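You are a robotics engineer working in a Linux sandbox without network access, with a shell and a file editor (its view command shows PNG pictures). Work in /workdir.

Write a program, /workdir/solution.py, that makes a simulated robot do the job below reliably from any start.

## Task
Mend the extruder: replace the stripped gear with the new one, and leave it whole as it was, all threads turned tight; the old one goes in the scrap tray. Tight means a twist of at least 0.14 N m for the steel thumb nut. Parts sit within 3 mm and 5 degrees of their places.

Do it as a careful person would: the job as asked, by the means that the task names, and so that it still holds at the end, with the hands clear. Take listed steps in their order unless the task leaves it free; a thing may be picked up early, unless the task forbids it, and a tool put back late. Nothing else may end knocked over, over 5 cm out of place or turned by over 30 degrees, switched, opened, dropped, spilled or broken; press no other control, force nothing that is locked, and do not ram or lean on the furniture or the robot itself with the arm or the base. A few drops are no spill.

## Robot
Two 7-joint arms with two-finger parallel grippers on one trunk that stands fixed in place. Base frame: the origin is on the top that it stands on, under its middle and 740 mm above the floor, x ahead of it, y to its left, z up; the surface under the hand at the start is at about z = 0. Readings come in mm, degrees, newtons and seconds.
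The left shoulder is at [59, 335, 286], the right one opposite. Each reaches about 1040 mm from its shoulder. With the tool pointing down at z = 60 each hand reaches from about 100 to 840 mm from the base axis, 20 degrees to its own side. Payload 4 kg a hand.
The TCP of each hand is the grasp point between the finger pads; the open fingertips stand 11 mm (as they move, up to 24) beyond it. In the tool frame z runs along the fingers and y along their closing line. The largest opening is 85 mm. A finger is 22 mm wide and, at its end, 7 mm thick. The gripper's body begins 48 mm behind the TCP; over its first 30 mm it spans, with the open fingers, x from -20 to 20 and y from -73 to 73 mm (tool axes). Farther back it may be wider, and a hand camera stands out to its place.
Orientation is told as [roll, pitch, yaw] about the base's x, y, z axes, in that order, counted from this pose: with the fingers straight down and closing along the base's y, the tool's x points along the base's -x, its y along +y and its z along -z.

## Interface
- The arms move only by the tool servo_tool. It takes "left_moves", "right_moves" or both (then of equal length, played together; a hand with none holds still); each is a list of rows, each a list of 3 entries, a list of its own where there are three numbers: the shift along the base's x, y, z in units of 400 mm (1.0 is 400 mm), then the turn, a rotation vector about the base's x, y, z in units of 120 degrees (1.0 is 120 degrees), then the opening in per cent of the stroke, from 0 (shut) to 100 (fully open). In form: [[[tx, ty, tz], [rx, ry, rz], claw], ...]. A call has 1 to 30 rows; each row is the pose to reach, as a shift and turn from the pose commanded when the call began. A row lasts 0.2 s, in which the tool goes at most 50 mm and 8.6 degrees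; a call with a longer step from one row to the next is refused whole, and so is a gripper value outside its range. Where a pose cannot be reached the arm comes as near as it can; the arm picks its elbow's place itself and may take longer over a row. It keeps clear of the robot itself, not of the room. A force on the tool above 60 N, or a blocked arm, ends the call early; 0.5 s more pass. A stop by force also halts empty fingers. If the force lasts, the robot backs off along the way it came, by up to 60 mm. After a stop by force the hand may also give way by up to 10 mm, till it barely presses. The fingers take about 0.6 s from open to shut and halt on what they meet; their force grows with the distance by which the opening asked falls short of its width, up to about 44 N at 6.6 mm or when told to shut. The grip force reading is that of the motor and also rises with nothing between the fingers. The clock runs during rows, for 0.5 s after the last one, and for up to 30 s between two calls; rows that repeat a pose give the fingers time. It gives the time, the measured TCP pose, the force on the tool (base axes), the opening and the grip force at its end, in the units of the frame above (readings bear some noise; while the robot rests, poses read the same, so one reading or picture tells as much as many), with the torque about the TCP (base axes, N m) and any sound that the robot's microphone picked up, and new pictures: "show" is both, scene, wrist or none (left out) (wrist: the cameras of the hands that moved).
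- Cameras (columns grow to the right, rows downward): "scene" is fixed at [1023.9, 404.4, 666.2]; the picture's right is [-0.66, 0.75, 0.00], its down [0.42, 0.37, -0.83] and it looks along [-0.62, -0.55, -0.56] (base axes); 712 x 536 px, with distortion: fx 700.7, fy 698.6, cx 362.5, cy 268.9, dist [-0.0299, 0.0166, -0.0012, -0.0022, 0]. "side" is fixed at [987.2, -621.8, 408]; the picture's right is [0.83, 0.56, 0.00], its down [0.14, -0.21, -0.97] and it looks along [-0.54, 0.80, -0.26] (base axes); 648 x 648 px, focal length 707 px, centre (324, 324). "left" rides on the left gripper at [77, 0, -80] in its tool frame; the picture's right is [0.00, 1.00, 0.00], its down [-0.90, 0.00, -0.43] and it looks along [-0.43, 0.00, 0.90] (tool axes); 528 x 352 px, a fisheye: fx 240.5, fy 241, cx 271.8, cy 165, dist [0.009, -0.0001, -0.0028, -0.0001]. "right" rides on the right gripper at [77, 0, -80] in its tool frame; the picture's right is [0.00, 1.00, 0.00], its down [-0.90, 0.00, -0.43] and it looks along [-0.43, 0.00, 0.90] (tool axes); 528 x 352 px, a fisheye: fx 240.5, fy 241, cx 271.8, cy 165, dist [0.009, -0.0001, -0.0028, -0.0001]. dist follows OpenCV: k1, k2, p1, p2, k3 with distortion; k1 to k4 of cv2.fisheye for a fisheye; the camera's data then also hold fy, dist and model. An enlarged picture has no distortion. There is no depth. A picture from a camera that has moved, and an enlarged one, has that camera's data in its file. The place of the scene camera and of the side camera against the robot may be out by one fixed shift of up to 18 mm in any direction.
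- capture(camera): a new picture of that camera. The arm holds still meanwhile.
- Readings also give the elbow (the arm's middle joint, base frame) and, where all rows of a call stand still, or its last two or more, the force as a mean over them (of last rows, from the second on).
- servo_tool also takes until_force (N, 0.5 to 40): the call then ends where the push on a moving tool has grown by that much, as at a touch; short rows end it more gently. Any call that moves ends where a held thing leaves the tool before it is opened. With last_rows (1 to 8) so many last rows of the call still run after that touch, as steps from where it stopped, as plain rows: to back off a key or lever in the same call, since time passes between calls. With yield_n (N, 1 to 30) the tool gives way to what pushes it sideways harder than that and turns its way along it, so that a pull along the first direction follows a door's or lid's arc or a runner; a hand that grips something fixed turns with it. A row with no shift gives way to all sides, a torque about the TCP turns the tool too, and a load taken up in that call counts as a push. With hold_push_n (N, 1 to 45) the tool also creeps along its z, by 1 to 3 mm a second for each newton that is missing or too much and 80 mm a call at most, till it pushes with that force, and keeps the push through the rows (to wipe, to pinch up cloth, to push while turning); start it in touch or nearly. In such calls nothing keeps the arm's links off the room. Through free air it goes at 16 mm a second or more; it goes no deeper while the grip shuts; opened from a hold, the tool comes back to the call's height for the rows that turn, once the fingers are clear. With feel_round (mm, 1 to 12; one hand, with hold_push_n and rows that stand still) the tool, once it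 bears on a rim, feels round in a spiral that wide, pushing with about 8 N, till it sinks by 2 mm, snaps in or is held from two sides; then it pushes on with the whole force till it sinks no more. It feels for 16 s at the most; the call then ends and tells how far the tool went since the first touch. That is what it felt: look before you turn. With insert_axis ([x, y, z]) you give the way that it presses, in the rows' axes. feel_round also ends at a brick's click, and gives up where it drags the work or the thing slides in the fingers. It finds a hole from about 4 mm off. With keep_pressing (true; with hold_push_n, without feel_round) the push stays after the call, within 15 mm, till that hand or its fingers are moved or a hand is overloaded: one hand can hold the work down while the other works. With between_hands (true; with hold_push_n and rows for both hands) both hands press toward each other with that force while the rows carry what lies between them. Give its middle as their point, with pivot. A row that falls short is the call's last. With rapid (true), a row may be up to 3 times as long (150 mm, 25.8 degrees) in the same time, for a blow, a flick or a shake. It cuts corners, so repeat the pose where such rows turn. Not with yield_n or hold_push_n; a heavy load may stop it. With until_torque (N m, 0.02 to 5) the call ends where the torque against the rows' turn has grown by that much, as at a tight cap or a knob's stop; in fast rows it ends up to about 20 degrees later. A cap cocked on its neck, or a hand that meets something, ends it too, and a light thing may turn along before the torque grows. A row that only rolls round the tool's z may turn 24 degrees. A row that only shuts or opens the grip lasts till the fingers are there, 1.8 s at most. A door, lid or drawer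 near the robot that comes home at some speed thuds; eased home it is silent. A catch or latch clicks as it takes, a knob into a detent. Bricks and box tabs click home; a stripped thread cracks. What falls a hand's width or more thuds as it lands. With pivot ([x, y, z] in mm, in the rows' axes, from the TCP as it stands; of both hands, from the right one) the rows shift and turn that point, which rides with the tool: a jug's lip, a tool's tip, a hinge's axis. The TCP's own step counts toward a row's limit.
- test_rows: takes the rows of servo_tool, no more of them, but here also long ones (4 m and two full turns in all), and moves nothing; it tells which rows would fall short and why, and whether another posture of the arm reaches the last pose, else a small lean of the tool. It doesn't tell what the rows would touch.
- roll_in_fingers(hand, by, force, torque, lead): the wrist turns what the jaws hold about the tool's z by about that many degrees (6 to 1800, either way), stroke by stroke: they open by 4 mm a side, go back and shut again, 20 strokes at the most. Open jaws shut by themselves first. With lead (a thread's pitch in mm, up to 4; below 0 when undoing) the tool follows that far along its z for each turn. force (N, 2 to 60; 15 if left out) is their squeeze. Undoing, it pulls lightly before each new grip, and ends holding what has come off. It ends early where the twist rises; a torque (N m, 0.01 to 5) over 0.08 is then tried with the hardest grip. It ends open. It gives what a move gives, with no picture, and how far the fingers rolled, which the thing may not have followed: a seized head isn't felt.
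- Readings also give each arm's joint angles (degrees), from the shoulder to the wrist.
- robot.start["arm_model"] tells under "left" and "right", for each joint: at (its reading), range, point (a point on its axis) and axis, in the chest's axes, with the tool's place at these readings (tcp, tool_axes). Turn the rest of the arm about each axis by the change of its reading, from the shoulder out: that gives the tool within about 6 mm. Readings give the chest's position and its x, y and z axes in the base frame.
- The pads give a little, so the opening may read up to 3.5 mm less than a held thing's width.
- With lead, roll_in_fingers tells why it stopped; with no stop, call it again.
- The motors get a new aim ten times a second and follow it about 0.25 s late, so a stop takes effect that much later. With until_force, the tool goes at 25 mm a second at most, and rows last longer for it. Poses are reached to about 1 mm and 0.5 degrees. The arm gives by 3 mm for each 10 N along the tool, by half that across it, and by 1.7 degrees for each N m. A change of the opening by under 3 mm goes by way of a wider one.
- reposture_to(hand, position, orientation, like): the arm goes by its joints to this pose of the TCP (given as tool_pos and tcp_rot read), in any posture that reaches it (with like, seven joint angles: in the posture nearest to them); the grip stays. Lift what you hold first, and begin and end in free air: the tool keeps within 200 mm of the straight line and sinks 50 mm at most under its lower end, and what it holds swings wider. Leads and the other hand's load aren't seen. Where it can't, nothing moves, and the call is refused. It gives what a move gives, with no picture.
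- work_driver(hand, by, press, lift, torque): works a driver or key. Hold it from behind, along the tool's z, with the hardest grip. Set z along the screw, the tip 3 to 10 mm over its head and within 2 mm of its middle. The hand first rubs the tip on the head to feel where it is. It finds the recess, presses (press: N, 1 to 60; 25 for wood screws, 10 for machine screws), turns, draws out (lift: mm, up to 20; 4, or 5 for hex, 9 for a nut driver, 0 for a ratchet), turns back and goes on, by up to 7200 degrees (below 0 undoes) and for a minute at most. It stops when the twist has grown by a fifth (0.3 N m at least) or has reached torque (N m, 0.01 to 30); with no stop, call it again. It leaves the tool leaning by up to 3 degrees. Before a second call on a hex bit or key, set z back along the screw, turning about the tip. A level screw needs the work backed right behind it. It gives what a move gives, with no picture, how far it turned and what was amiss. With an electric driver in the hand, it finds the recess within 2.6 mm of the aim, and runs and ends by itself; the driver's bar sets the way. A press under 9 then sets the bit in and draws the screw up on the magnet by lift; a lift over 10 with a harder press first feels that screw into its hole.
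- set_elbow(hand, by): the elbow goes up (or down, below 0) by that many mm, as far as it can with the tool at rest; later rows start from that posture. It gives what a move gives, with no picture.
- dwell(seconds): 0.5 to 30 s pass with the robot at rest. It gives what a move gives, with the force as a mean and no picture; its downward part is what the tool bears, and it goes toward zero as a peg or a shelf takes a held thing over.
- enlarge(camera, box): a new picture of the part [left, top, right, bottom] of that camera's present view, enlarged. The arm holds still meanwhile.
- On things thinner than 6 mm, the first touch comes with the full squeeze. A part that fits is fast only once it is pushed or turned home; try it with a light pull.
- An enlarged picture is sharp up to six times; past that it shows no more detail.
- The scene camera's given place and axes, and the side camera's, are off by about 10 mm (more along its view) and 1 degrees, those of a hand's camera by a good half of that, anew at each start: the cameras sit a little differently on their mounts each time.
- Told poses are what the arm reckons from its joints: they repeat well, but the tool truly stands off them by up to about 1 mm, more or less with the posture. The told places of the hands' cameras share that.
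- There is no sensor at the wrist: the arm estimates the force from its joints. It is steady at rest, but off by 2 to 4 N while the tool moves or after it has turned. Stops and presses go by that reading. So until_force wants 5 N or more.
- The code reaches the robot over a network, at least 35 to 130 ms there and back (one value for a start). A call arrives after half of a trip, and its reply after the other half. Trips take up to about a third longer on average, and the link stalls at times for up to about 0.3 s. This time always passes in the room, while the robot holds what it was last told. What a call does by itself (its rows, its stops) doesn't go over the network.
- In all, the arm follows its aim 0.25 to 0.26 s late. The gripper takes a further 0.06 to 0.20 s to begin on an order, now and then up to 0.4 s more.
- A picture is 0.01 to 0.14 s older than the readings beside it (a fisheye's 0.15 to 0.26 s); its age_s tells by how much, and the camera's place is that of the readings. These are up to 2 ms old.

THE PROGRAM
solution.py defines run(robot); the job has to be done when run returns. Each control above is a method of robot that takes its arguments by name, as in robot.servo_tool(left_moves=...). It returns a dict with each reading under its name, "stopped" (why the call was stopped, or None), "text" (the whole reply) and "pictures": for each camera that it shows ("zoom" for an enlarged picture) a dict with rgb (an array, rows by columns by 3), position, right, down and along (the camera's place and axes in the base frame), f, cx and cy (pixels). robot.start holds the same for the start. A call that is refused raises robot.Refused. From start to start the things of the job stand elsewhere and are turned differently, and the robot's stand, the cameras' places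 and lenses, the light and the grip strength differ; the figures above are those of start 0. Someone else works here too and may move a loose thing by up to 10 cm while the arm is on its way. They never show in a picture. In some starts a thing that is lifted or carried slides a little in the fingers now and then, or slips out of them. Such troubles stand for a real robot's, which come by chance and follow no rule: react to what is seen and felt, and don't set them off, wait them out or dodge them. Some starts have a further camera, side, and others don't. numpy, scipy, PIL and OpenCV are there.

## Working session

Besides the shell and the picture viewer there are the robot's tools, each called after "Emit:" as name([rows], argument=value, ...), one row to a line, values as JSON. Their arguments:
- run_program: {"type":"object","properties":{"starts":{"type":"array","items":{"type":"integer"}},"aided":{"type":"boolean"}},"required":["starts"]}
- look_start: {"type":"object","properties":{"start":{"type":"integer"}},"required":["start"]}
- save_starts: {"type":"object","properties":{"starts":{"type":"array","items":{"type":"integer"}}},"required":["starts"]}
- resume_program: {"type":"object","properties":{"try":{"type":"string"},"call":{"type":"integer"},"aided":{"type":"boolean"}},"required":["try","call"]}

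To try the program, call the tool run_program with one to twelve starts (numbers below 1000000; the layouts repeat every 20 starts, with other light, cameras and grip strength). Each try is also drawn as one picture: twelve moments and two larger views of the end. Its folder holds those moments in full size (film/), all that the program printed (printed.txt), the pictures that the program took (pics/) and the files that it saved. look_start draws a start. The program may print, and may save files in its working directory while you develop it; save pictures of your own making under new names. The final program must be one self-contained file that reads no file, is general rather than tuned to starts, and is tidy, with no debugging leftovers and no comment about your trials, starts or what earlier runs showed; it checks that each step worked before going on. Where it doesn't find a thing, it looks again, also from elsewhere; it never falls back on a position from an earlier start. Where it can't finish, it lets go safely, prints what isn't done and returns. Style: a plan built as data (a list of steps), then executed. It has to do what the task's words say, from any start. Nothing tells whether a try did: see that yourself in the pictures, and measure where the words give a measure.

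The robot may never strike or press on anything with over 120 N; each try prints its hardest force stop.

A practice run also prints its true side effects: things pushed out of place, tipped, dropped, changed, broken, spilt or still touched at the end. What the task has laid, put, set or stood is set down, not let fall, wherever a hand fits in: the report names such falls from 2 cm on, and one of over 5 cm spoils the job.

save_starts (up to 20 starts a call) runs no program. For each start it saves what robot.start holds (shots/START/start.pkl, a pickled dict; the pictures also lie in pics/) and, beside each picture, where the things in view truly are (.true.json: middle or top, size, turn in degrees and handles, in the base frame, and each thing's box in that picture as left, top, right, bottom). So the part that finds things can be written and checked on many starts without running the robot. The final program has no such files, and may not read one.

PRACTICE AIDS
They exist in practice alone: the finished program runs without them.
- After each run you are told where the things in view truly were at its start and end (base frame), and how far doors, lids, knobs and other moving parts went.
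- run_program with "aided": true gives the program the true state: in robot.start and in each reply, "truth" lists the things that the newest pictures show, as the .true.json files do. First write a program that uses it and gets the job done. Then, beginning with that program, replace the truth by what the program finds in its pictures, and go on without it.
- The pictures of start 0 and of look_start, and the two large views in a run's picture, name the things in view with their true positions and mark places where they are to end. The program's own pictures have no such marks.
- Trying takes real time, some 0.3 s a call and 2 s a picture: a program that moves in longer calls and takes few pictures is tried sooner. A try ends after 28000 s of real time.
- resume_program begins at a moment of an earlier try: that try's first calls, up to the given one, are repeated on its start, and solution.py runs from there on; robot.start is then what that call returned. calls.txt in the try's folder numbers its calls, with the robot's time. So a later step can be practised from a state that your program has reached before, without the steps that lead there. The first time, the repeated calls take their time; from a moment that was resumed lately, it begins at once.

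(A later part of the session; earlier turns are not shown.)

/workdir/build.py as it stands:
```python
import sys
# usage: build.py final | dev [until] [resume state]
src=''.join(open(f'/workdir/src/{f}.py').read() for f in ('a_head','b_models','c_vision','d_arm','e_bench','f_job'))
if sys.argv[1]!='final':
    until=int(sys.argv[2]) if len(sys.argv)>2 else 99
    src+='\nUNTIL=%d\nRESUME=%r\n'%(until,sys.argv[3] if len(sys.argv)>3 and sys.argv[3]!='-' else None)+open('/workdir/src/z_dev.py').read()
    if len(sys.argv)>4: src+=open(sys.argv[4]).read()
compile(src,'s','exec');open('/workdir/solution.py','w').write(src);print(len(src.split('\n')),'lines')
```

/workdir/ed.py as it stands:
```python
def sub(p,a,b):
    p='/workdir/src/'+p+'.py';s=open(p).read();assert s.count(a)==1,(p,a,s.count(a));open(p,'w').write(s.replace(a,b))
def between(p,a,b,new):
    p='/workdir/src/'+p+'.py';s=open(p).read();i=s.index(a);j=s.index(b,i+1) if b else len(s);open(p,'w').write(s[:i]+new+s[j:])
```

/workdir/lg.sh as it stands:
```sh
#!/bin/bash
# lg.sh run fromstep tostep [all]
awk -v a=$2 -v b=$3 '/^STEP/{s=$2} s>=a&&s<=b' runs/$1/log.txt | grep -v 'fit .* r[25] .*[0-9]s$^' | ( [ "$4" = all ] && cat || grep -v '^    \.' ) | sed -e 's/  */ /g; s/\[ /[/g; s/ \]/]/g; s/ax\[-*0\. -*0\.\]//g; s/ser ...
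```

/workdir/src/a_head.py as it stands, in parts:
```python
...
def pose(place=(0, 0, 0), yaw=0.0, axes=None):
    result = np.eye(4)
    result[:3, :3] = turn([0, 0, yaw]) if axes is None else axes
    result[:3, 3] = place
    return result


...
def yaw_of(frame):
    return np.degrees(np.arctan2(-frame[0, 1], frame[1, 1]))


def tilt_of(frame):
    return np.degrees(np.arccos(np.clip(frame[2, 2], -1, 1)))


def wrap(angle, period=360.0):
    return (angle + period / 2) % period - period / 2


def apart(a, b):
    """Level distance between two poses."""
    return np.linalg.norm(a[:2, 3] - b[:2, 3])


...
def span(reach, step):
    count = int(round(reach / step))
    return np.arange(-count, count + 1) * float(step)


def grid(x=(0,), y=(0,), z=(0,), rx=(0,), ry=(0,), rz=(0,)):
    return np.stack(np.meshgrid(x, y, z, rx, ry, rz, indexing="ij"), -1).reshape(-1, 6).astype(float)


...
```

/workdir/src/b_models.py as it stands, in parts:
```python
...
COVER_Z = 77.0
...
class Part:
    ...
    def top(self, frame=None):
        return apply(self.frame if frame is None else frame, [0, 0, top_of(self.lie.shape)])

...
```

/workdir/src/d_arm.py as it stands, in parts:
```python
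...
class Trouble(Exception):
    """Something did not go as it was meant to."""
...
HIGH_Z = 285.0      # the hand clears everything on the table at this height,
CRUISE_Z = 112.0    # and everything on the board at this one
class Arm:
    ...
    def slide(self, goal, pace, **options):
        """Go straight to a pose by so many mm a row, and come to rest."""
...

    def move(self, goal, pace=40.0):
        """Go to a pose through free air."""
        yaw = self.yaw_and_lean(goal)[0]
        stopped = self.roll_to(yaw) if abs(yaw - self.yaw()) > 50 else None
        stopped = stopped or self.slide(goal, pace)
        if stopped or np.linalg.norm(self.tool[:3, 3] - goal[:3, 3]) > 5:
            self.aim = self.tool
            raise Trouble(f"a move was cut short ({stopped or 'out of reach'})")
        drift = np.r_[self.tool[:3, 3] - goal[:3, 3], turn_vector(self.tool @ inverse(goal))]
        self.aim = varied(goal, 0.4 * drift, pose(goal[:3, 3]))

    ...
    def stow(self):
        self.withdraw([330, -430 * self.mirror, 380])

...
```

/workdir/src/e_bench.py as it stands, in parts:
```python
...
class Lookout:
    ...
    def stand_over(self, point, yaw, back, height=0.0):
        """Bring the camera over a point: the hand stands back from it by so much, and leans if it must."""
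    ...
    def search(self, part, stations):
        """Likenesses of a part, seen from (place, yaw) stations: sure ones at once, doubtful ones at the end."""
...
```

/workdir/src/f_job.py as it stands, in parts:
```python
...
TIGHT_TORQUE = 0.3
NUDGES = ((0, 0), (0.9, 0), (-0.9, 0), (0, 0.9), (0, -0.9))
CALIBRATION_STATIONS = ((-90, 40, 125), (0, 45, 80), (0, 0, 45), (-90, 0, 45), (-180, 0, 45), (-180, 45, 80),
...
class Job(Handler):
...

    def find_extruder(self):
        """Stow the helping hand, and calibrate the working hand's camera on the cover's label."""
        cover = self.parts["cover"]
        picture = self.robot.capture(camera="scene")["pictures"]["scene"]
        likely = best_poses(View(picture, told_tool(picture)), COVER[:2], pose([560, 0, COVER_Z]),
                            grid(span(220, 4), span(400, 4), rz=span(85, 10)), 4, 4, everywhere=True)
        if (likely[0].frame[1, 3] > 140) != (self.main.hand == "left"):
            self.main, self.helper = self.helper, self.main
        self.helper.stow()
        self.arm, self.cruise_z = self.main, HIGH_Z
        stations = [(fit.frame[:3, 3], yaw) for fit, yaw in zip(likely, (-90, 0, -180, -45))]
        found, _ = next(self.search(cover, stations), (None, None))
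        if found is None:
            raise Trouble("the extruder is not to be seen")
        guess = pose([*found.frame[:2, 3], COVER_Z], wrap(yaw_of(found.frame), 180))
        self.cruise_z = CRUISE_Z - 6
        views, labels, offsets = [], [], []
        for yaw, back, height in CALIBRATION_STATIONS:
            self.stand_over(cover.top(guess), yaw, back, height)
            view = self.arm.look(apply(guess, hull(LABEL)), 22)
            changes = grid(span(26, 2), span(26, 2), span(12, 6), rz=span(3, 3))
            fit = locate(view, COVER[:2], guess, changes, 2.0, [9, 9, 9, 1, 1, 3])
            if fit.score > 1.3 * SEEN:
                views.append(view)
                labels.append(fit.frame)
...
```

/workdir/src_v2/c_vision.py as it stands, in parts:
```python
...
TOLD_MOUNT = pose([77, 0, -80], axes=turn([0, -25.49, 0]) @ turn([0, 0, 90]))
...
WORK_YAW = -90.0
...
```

View /workdir/runs/030_start31/film.png

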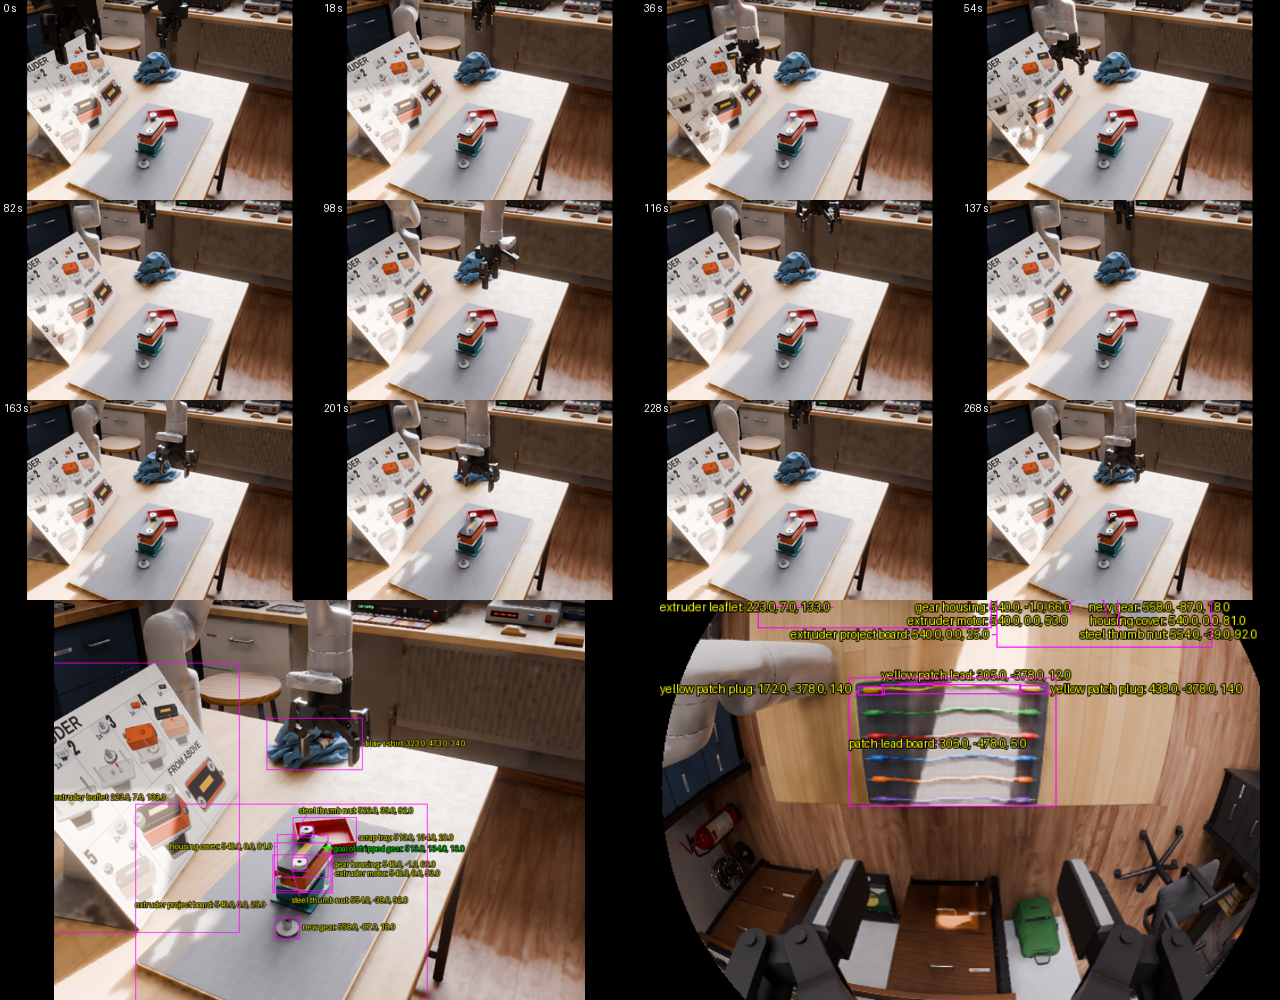

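```bash
cd /workdir && W=150 ./lg.sh 030_start22 4 4 | grep -v "fit .* r[25] " | head -40; grep -n -B6 "out of reach" runs/030_start22/log.txt | sed -e 's/  */ /g' | cut -c1-220; echo =====;  W=150 ./lg.sh 030_start28 11 11 | grep -v "fit .* r[25] " | head -30
```

```text
STEP 4 undo the second thumb nut call 88 t 197.9 cpu 16
 fit 90 second nut r10 [575.67 87.34 86.15] y-0.2  s0.79 L0 0.1s
 MEASURE 90 second nut L0 [575.67 87.32 86.] y-0.2  s0.79 [([591.0, -140.0, 16.0], 135.0, 0, [9.0, 22.0]), ([576.0, 88.0, 92.0], 90.0, 0, [86.0, 99.0]
 fit 93 second nut r3 [575.48 87.2 86.] y-0.2  s0.85 L0 0.1s
 FEEL short 0.11
 PICK second nut True [-0.23 -0.39 -26.08] y89.7 ax[-0.2 0.] [([591.0, -140.0, 16.0], 135.0, 0, [9.0, 22.0]), ([576.0, 88.0, 92.0], 90.0, 0, [86.0, 99
!! undo the second thumb nut: a move was cut short (stopped in row 7 : the held thing left the tool; 
!! undo the second thumb nut: a move was cut short (out of reach)
 fit 119 second nut r10 [552.31 -65.7 11.3] y3.8  s0.31 L1 0.2s
 fit 119 second nut r6 [551.57 -66.32 10.83] y0.0  s0.25 L0 0.0s
 fit 119 second nut r6 [555.61 -68.71 8.97] y-0.0  s0.18 L0 0.0s
 fit 119 second nut r6 [551.29 -65.48 7.18] y-7.3  s0.29 L1 0.1s
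 fit 119 second nut r6 [553.51 -65.34 14.96] y2.9  s0.32 L1 0.1s
 fit 120 second nut r10 [580.43 -7.7 8.5] y6.6  s0.16 L1 0.1s
 fit 120 second nut r6 [565.84 9.82 9.] y-0.0  s0.00 L0 0.0s
 fit 120 second nut r6 [579.21 -5.7 9.47] y-0.0  s0.13 L0 0.0s
 fit 120 second nut r6 [563.35 7.02 8.82] y3.4  s0.02 L1 0.1s
 fit 120 second nut r6 [580.09 -7.34 8.4] y-3.7  s0.18 L1 0.1s
 fit 124 second nut r10 [557.41 -68.42 8.06] y0.0  s0.23 L0 0.1s
 fit 124 second nut r6 [549.77 -64.77 8.25] y0.0  s0.20 L0 0.1s
 fit 124 second nut r6 [556.81 -70.89 9.82] y0.0  s0.23 L0 0.0s
 fit 124 second nut r6 [551.12 -66.35 13.32] y-2.5  s0.31 L1 0.1s
 fit 124 second nut r6 [552.02 -66.63 15.36] y-6.0  s0.31 L1 0.1s
 fit 125 second nut r10 [551.69 -65.89 14.41] y9.8  s0.32 L1 0.2s
 fit 125 second nut r6 [549.67 -64.25 8.21] y-0.0  s0.20 L0 0.1s
 fit 125 second nut r6 [556.35 -72.37 10.68] y-0.0  s0.21 L0 0.0s
 fit 125 second nut r6 [551.15 -66.1 13.22] y7.6  s0.31 L1 0.1s
 fit 125 second nut r6 [551.59 -65.79 14.13] y6.6  s0.31 L1 0.1s
 fit 129 second nut r10 [589.08 31.29 86.87] y0.1  s0.97 L0 0.1s
 fit 129 second nut r6 [589.08 31.3 86.9] y0.0  s0.97 L0 0.1s
 fit 129 second nut r6 [589.08 31.3 86.9] y0.0  s0.97 L0 0.0s
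 fit 129 second nut r6 [588.84 33.92 102.32] y-6.5  s0.41 L1 0.1s
 fit 129 second nut r6 [575.62 45.48 85.26] y-7.1  s0.12 L1 0.1s
 fit 131 second nut r10 [587.92 31.84 87.12] y0.1  s0.80 L0 0.1s
 fit 131 second nut r6 [587.92 31.84 87.] y0.0  s0.80 L0 0.1s
 fit 131 second nut r6 [587.92 31.84 87.] y0.0  s0.80 L0 0.0s
 fit 131 second nut r6 [587.93 32.56 96.86] y7.8  s0.52 L1 0.1s
 fit 131 second nut r6 [580.68 31.52 91.6] y1.0  s0.19 L1 0.1s
 MEASURE 131 second nut L0 [587.94 31.77 86.] y0.1  s0.80 [([591.0, -140.0, 16.0], 135.0, 0, [9.0, 22.0]), ([588.0, 32.0, 93.0], 143.0, 0, [86.0, 99.0
 fit 134 second nut r3 [588.04 31.26 86.] y0.1  s0.86 L0 0.1s
168- . 112 servo t301.9 [574.5 87.4 124.1] [ 0.1 -0.1 25. ] F [1.3 0.9 0.5] Tz 0.02 op 21.6 42.7 j [ 35 59 -13 46 11 76 161] ('d', [0.0, 0.0, 2.0], 0) {'until_force': 12.0} 
169- . 113 servo t303.1 [575. 87.4 138.5] [ 0.1 -0.1 25. ] F [0.5 0.2 0.5] Tz 0.1 op 21.6 42.8 j [ 35 58 -13 44 11 78 161] ('d', [0.0, 0.0, 14.6], 0) 
170- . 114 servo t305.4 [574.9 87.4 138.4] [ 0. 0.1 -90. ] F [-1.3 0. 6.2] Tz 0.07 op 21.6 42.9 j [ 55 63 53 46 -45 86 70] ('d', [-0.0, -0.0, 0.0], -115) 
171- . 115 servo t307.3 [633.1 -91.3 138.2] [ 0.1 -0.1 -90.1] F [ 0.7 -4.1 6.6] Tz 0.1 op 0.0 34.1 j [ 44 58 53 60 -43 80 91] ('d', [75.6, -228.9, -0.2], 0) stopped in row 7 (right hand): the held thing left the tool; th
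172-!! undo the second thumb nut: a move was cut short (stopped in row 7 (right hand): the held thing left the tool; the commanded pose is now the measured one)
173- . 116 servo t308.6 [ 630.9 -120.8 208.9] [ 0. 0.2 -89.7] F [-0.5 0.2 5.6] Tz 0.06 op 0.0 34.7 j [ 41 52 55 58 -40 87 93] ('d', [-0.3, -34.8, 70.8], 0) 
174:!! undo the second thumb nut: a move was cut short (out of reach)
=====
STEP 11 screw the second thumb nut tight call 273 t 525.6 cpu 36
 fit 276 cover r10 [540.56 0.72 76.73] y0.9  s0.93 L0 0.1s
 MEASURE 276 cover L0 [540.56 0.72 77.] y0.9  s0.93 [([541.0, 0.0, 82.0], 90.0, 0, [77.0, 86.0])]
 POSTS second nut [525.62 39.27 86.] y-0.0  seat [525.96 39.5 86.] y0.9  last [525.62 39.27 0.] y0.9  s0.89
 fit 279 second nut r10 [591.15 -179.81 9.09] y0.0  s0.81 L0 0.1s
 MEASURE 279 second nut L0 [591.15 -179.82 9.] y-0.0  s0.81 [([661.0, 0.0, 16.0], 129.0, 0, [9.0, 22.0]), ([591.0, -180.0, 16.0], 132.0, 0, [9.0, 22.0
 fit 282 second nut r3 [591.32 -181.44 9.] y-0.0  s0.09 L0 0.1s
!! screw the second thumb nut tight: the second nut does not lie as it was seen
 fit 285 cover r10 [540.53 0.38 76.71] y0.9  s0.92 L0 0.1s
 MEASURE 285 cover L0 [540.52 0.38 77.] y0.9  s0.92 [([541.0, 0.0, 82.0], 90.0, 0, [77.0, 86.0])]
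 POSTS second nut [525.68 39.15 86.] y-0.0  seat [525.93 39.16 86.] y0.9  last [525.68 39.15 0.] y0.9  s0.87
 fit 288 second nut r10 [590.74 -169.74 4.11] y-0.0  s0.15 L0 0.1s
 MEASURE 288 second nut L0 [591.02 -169.52 9.] y0.0  s0.15 [([661.0, 0.0, 16.0], 129.0, 0, [9.0, 22.0]), ([585.0, -120.0, 16.0], 134.0, 0, [9.0, 22.0]
 fit 291 second nut r10 [585.62 -119.88 8.45] y0.0  s0.99 L0 0.1s
 fit 293 second nut r10 [585.42 -119.56 9.48] y0.1  s0.74 L0 0.1s
 MEASURE 293 second nut L0 [585.42 -119.59 9.] y0.1  s0.74 [([661.0, 0.0, 16.0], 129.0, 0, [9.0, 22.0]), ([585.0, -120.0, 16.0], 134.0, 0, [9.0, 22.0]
 fit 296 second nut r3 [585.1 -118.85 9.] y0.2  s0.83 L0 0.1s
 FEEL short 0.38
 PICK second nut True [0.6 -0.14 -26.06] y105.0 ax[-0.1 -0.] [([661.0, 0.0, 16.0], 129.0, 0, [9.0, 22.0]), ([585.0, -119.0, 16.0], 134.0, 1, [9.0, 23.
 steady 303 second nut [0.6 -0.14 -26.06] y105.0 ax[-0.1 -0.] free [526.27 37.74 100.48] y15.0 ax[-0.1 1.4] s0.81 now [526.35 38.71 101.04] y14.9 ax[-
 FEEL short -0.58
 fit 328 second nut r7 [526.34 39.78 84.9] y-7.0  s0.85 L0 0.1s
 fit 331 second nut r7 [527.47 39.54 84.9] y-7.0  s0.78 L0 0.1s
 SEAT second nut True [526.89 39.66 85.9] y-7.0  [([661.0, 0.0, 16.0], 129.0, 0, [9.0, 22.0]), ([527.0, 39.0, 92.0], 102.0, 0, [86.0, 99.0])]
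```

```bash
cd /workdir && cp -r src src_v3 && cat > e.py <<'EOF'
from ed import *
sub('d_arm','''        stopped = stopped or self.slide(goal, pace)
        if stopped or np.linalg.norm(self.tool[:3, 3] - goal[:3, 3]) > 5:
''','''        stopped = stopped or self.slide(goal, pace)
        if not stopped and self.miss(goal) > 2:
            self.aim = self.tool
            stopped = self.slide(goal, pace)
        if stopped or self.miss(goal) > 5:
''')
sub('d_arm','''    def move(self, goal, pace=40.0):
''','''    def miss(self, goal):
        return np.linalg.norm(self.tool[:3, 3] - goal[:3, 3])

    def move(self, goal, pace=40.0):
''')
between('f_job','    def find_extruder(self):','        views, labels, offsets = [], [], []','''    def sight_cover(self):
        """Search the table for the cover. Two views must agree on it, as the leaflet has drawings of it."""
        places = sorted(grid(span(160, 160), span(200, 200))[:, :3], key=np.linalg.norm)
        stations = [(place + [MID_REACH, 0, COVER_Z], yaw) for place in places for yaw in (WORK_YAW, -180, -20, -135)]
        sightings = []
        for fit, _ in self.search(self.parts["cover"], stations):
            if tilt_of(fit.frame) < 3:
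                for other in sightings:
                    if apart(fit.frame, other) < 20 and abs(wrap(yaw_of(fit.frame) - yaw_of(other), 180)) < 4:
                        return pose([*(fit.frame + other)[:2, 3] / 2, COVER_Z], wrap(yaw_of(other), 180))
                sightings.append(fit.frame)
        raise Trouble("the extruder is not to be seen")

    def find_extruder(self):
        """Choose the working hand, and calibrate its camera on the cover's label."""
        cover = self.parts["cover"]
        self.helper.stow()
        self.cruise_z = HIGH_Z
        self.arm.mount, self.arm.picture_offset = TOLD_MOUNT, np.zeros(3)
        guess = self.sight_cover()
        if guess[1, 3] * self.arm.mirror > 140:
            self.arm.stow()
            self.arm = self.helper
            self.main, self.helper = self.helper, self.main
            self.stand_over(cover.top(guess), WORK_YAW, 0)
        self.cruise_z = CRUISE_Z - 6
''')
sub('f_job','''NUDGES = ''','''MID_REACH = 560.0
NUDGES = ''')
EOF
cat ed.py; python e.py; sed -n '/def sight_cover/,/def find_deck/p' src/f_job.py
```

```text
def sub(p,a,b):
    p='/workdir/src/'+p+'.py';s=open(p).read();assert s.count(a)==1,(p,a,s.count(a));open(p,'w').write(s.replace(a,b))
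def between(p,a,b,new):
    p='/workdir/src/'+p+'.py';s=open(p).read();i=s.index(a);j=s.index(b,i+1) if b else len(s);open(p,'w').write(s[:i]+new+s[j:])
    def sight_cover(self):
        """Search the table for the cover. Two views must agree on it, as the leaflet has drawings of it."""
        places = sorted(grid(span(160, 160), span(200, 200))[:, :3], key=np.linalg.norm)
        stations = [(place + [MID_REACH, 0, COVER_Z], yaw) for place in places for yaw in (WORK_YAW, -180, -20, -135)]
        sightings = []
        for fit, _ in self.search(self.parts["cover"], stations):
            if tilt_of(fit.frame) < 3:
                for other in sightings:
                    if apart(fit.frame, other) < 20 and abs(wrap(yaw_of(fit.frame) - yaw_of(other), 180)) < 4:
                        return pose([*(fit.frame + other)[:2, 3] / 2, COVER_Z], wrap(yaw_of(other), 180))
                sightings.append(fit.frame)
        raise Trouble("the extruder is not to be seen")

    def find_extruder(self):
        """Choose the working hand, and calibrate its camera on the cover's label."""
        cover = self.parts["cover"]
        self.helper.stow()
        self.cruise_z = HIGH_Z
        self.arm.mount, self.arm.picture_offset = TOLD_MOUNT, np.zeros(3)
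        guess = self.sight_cover()
        if guess[1, 3] * self.arm.mirror > 140:
            self.arm.stow()
            self.arm = self.helper
            self.main, self.helper = self.helper, self.main
            self.stand_over(cover.top(guess), WORK_YAW, 0)
        self.cruise_z = CRUISE_Z - 6
        views, labels, offsets = [], [], []
        for yaw, back, height in CALIBRATION_STATIONS:
            self.stand_over(cover.top(guess), yaw, back, height)
            view = self.arm.look(apply(guess, hull(LABEL)), 22)
            changes = grid(span(26, 2), span(26, 2), span(12, 6), rz=span(3, 3))
            fit = locate(view, COVER[:2], guess, changes, 2.0, [9, 9, 9, 1, 1, 3])
            if fit.score > 1.3 * SEEN:
                views.append(view)
                labels.append(fit.frame)
                offsets.append(self.arm.tool[:3, 3] - view.tool[:3, 3])
                if len(views) > 1:
                    self.arm.mount, guess, _ = calibrate(views, labels, self.arm.mount)
        if len(views) < 5:
            raise Trouble("the cover's label cannot be made out")
        self.arm.picture_offset = np.mean(offsets, axis=0)
        for view in views:
            view.tool = shifted(view.tool, self.arm.picture_offset)
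        self.arm.mount, cover.frame, error = calibrate(views, labels, self.arm.mount)
        if error > 0.6:
            raise Trouble("the views of the cover's label do not agree")
        self.cruise_z = CRUISE_Z
        self.motor.frame = at_height(cover.frame, 0)
        for name in ("old gear", "housing", "first nut", "second nut"):
            self.parts[name].frame = self.seat_of(self.parts[name])

    def find_deck(self):
```

```bash
cd /workdir && python build.py dev && awk 'length>120{print FILENAME": "FNR": "length}' src/[a-f]*.py
```

```text
1569 lines
src/e_bench.py: 290: 122
```

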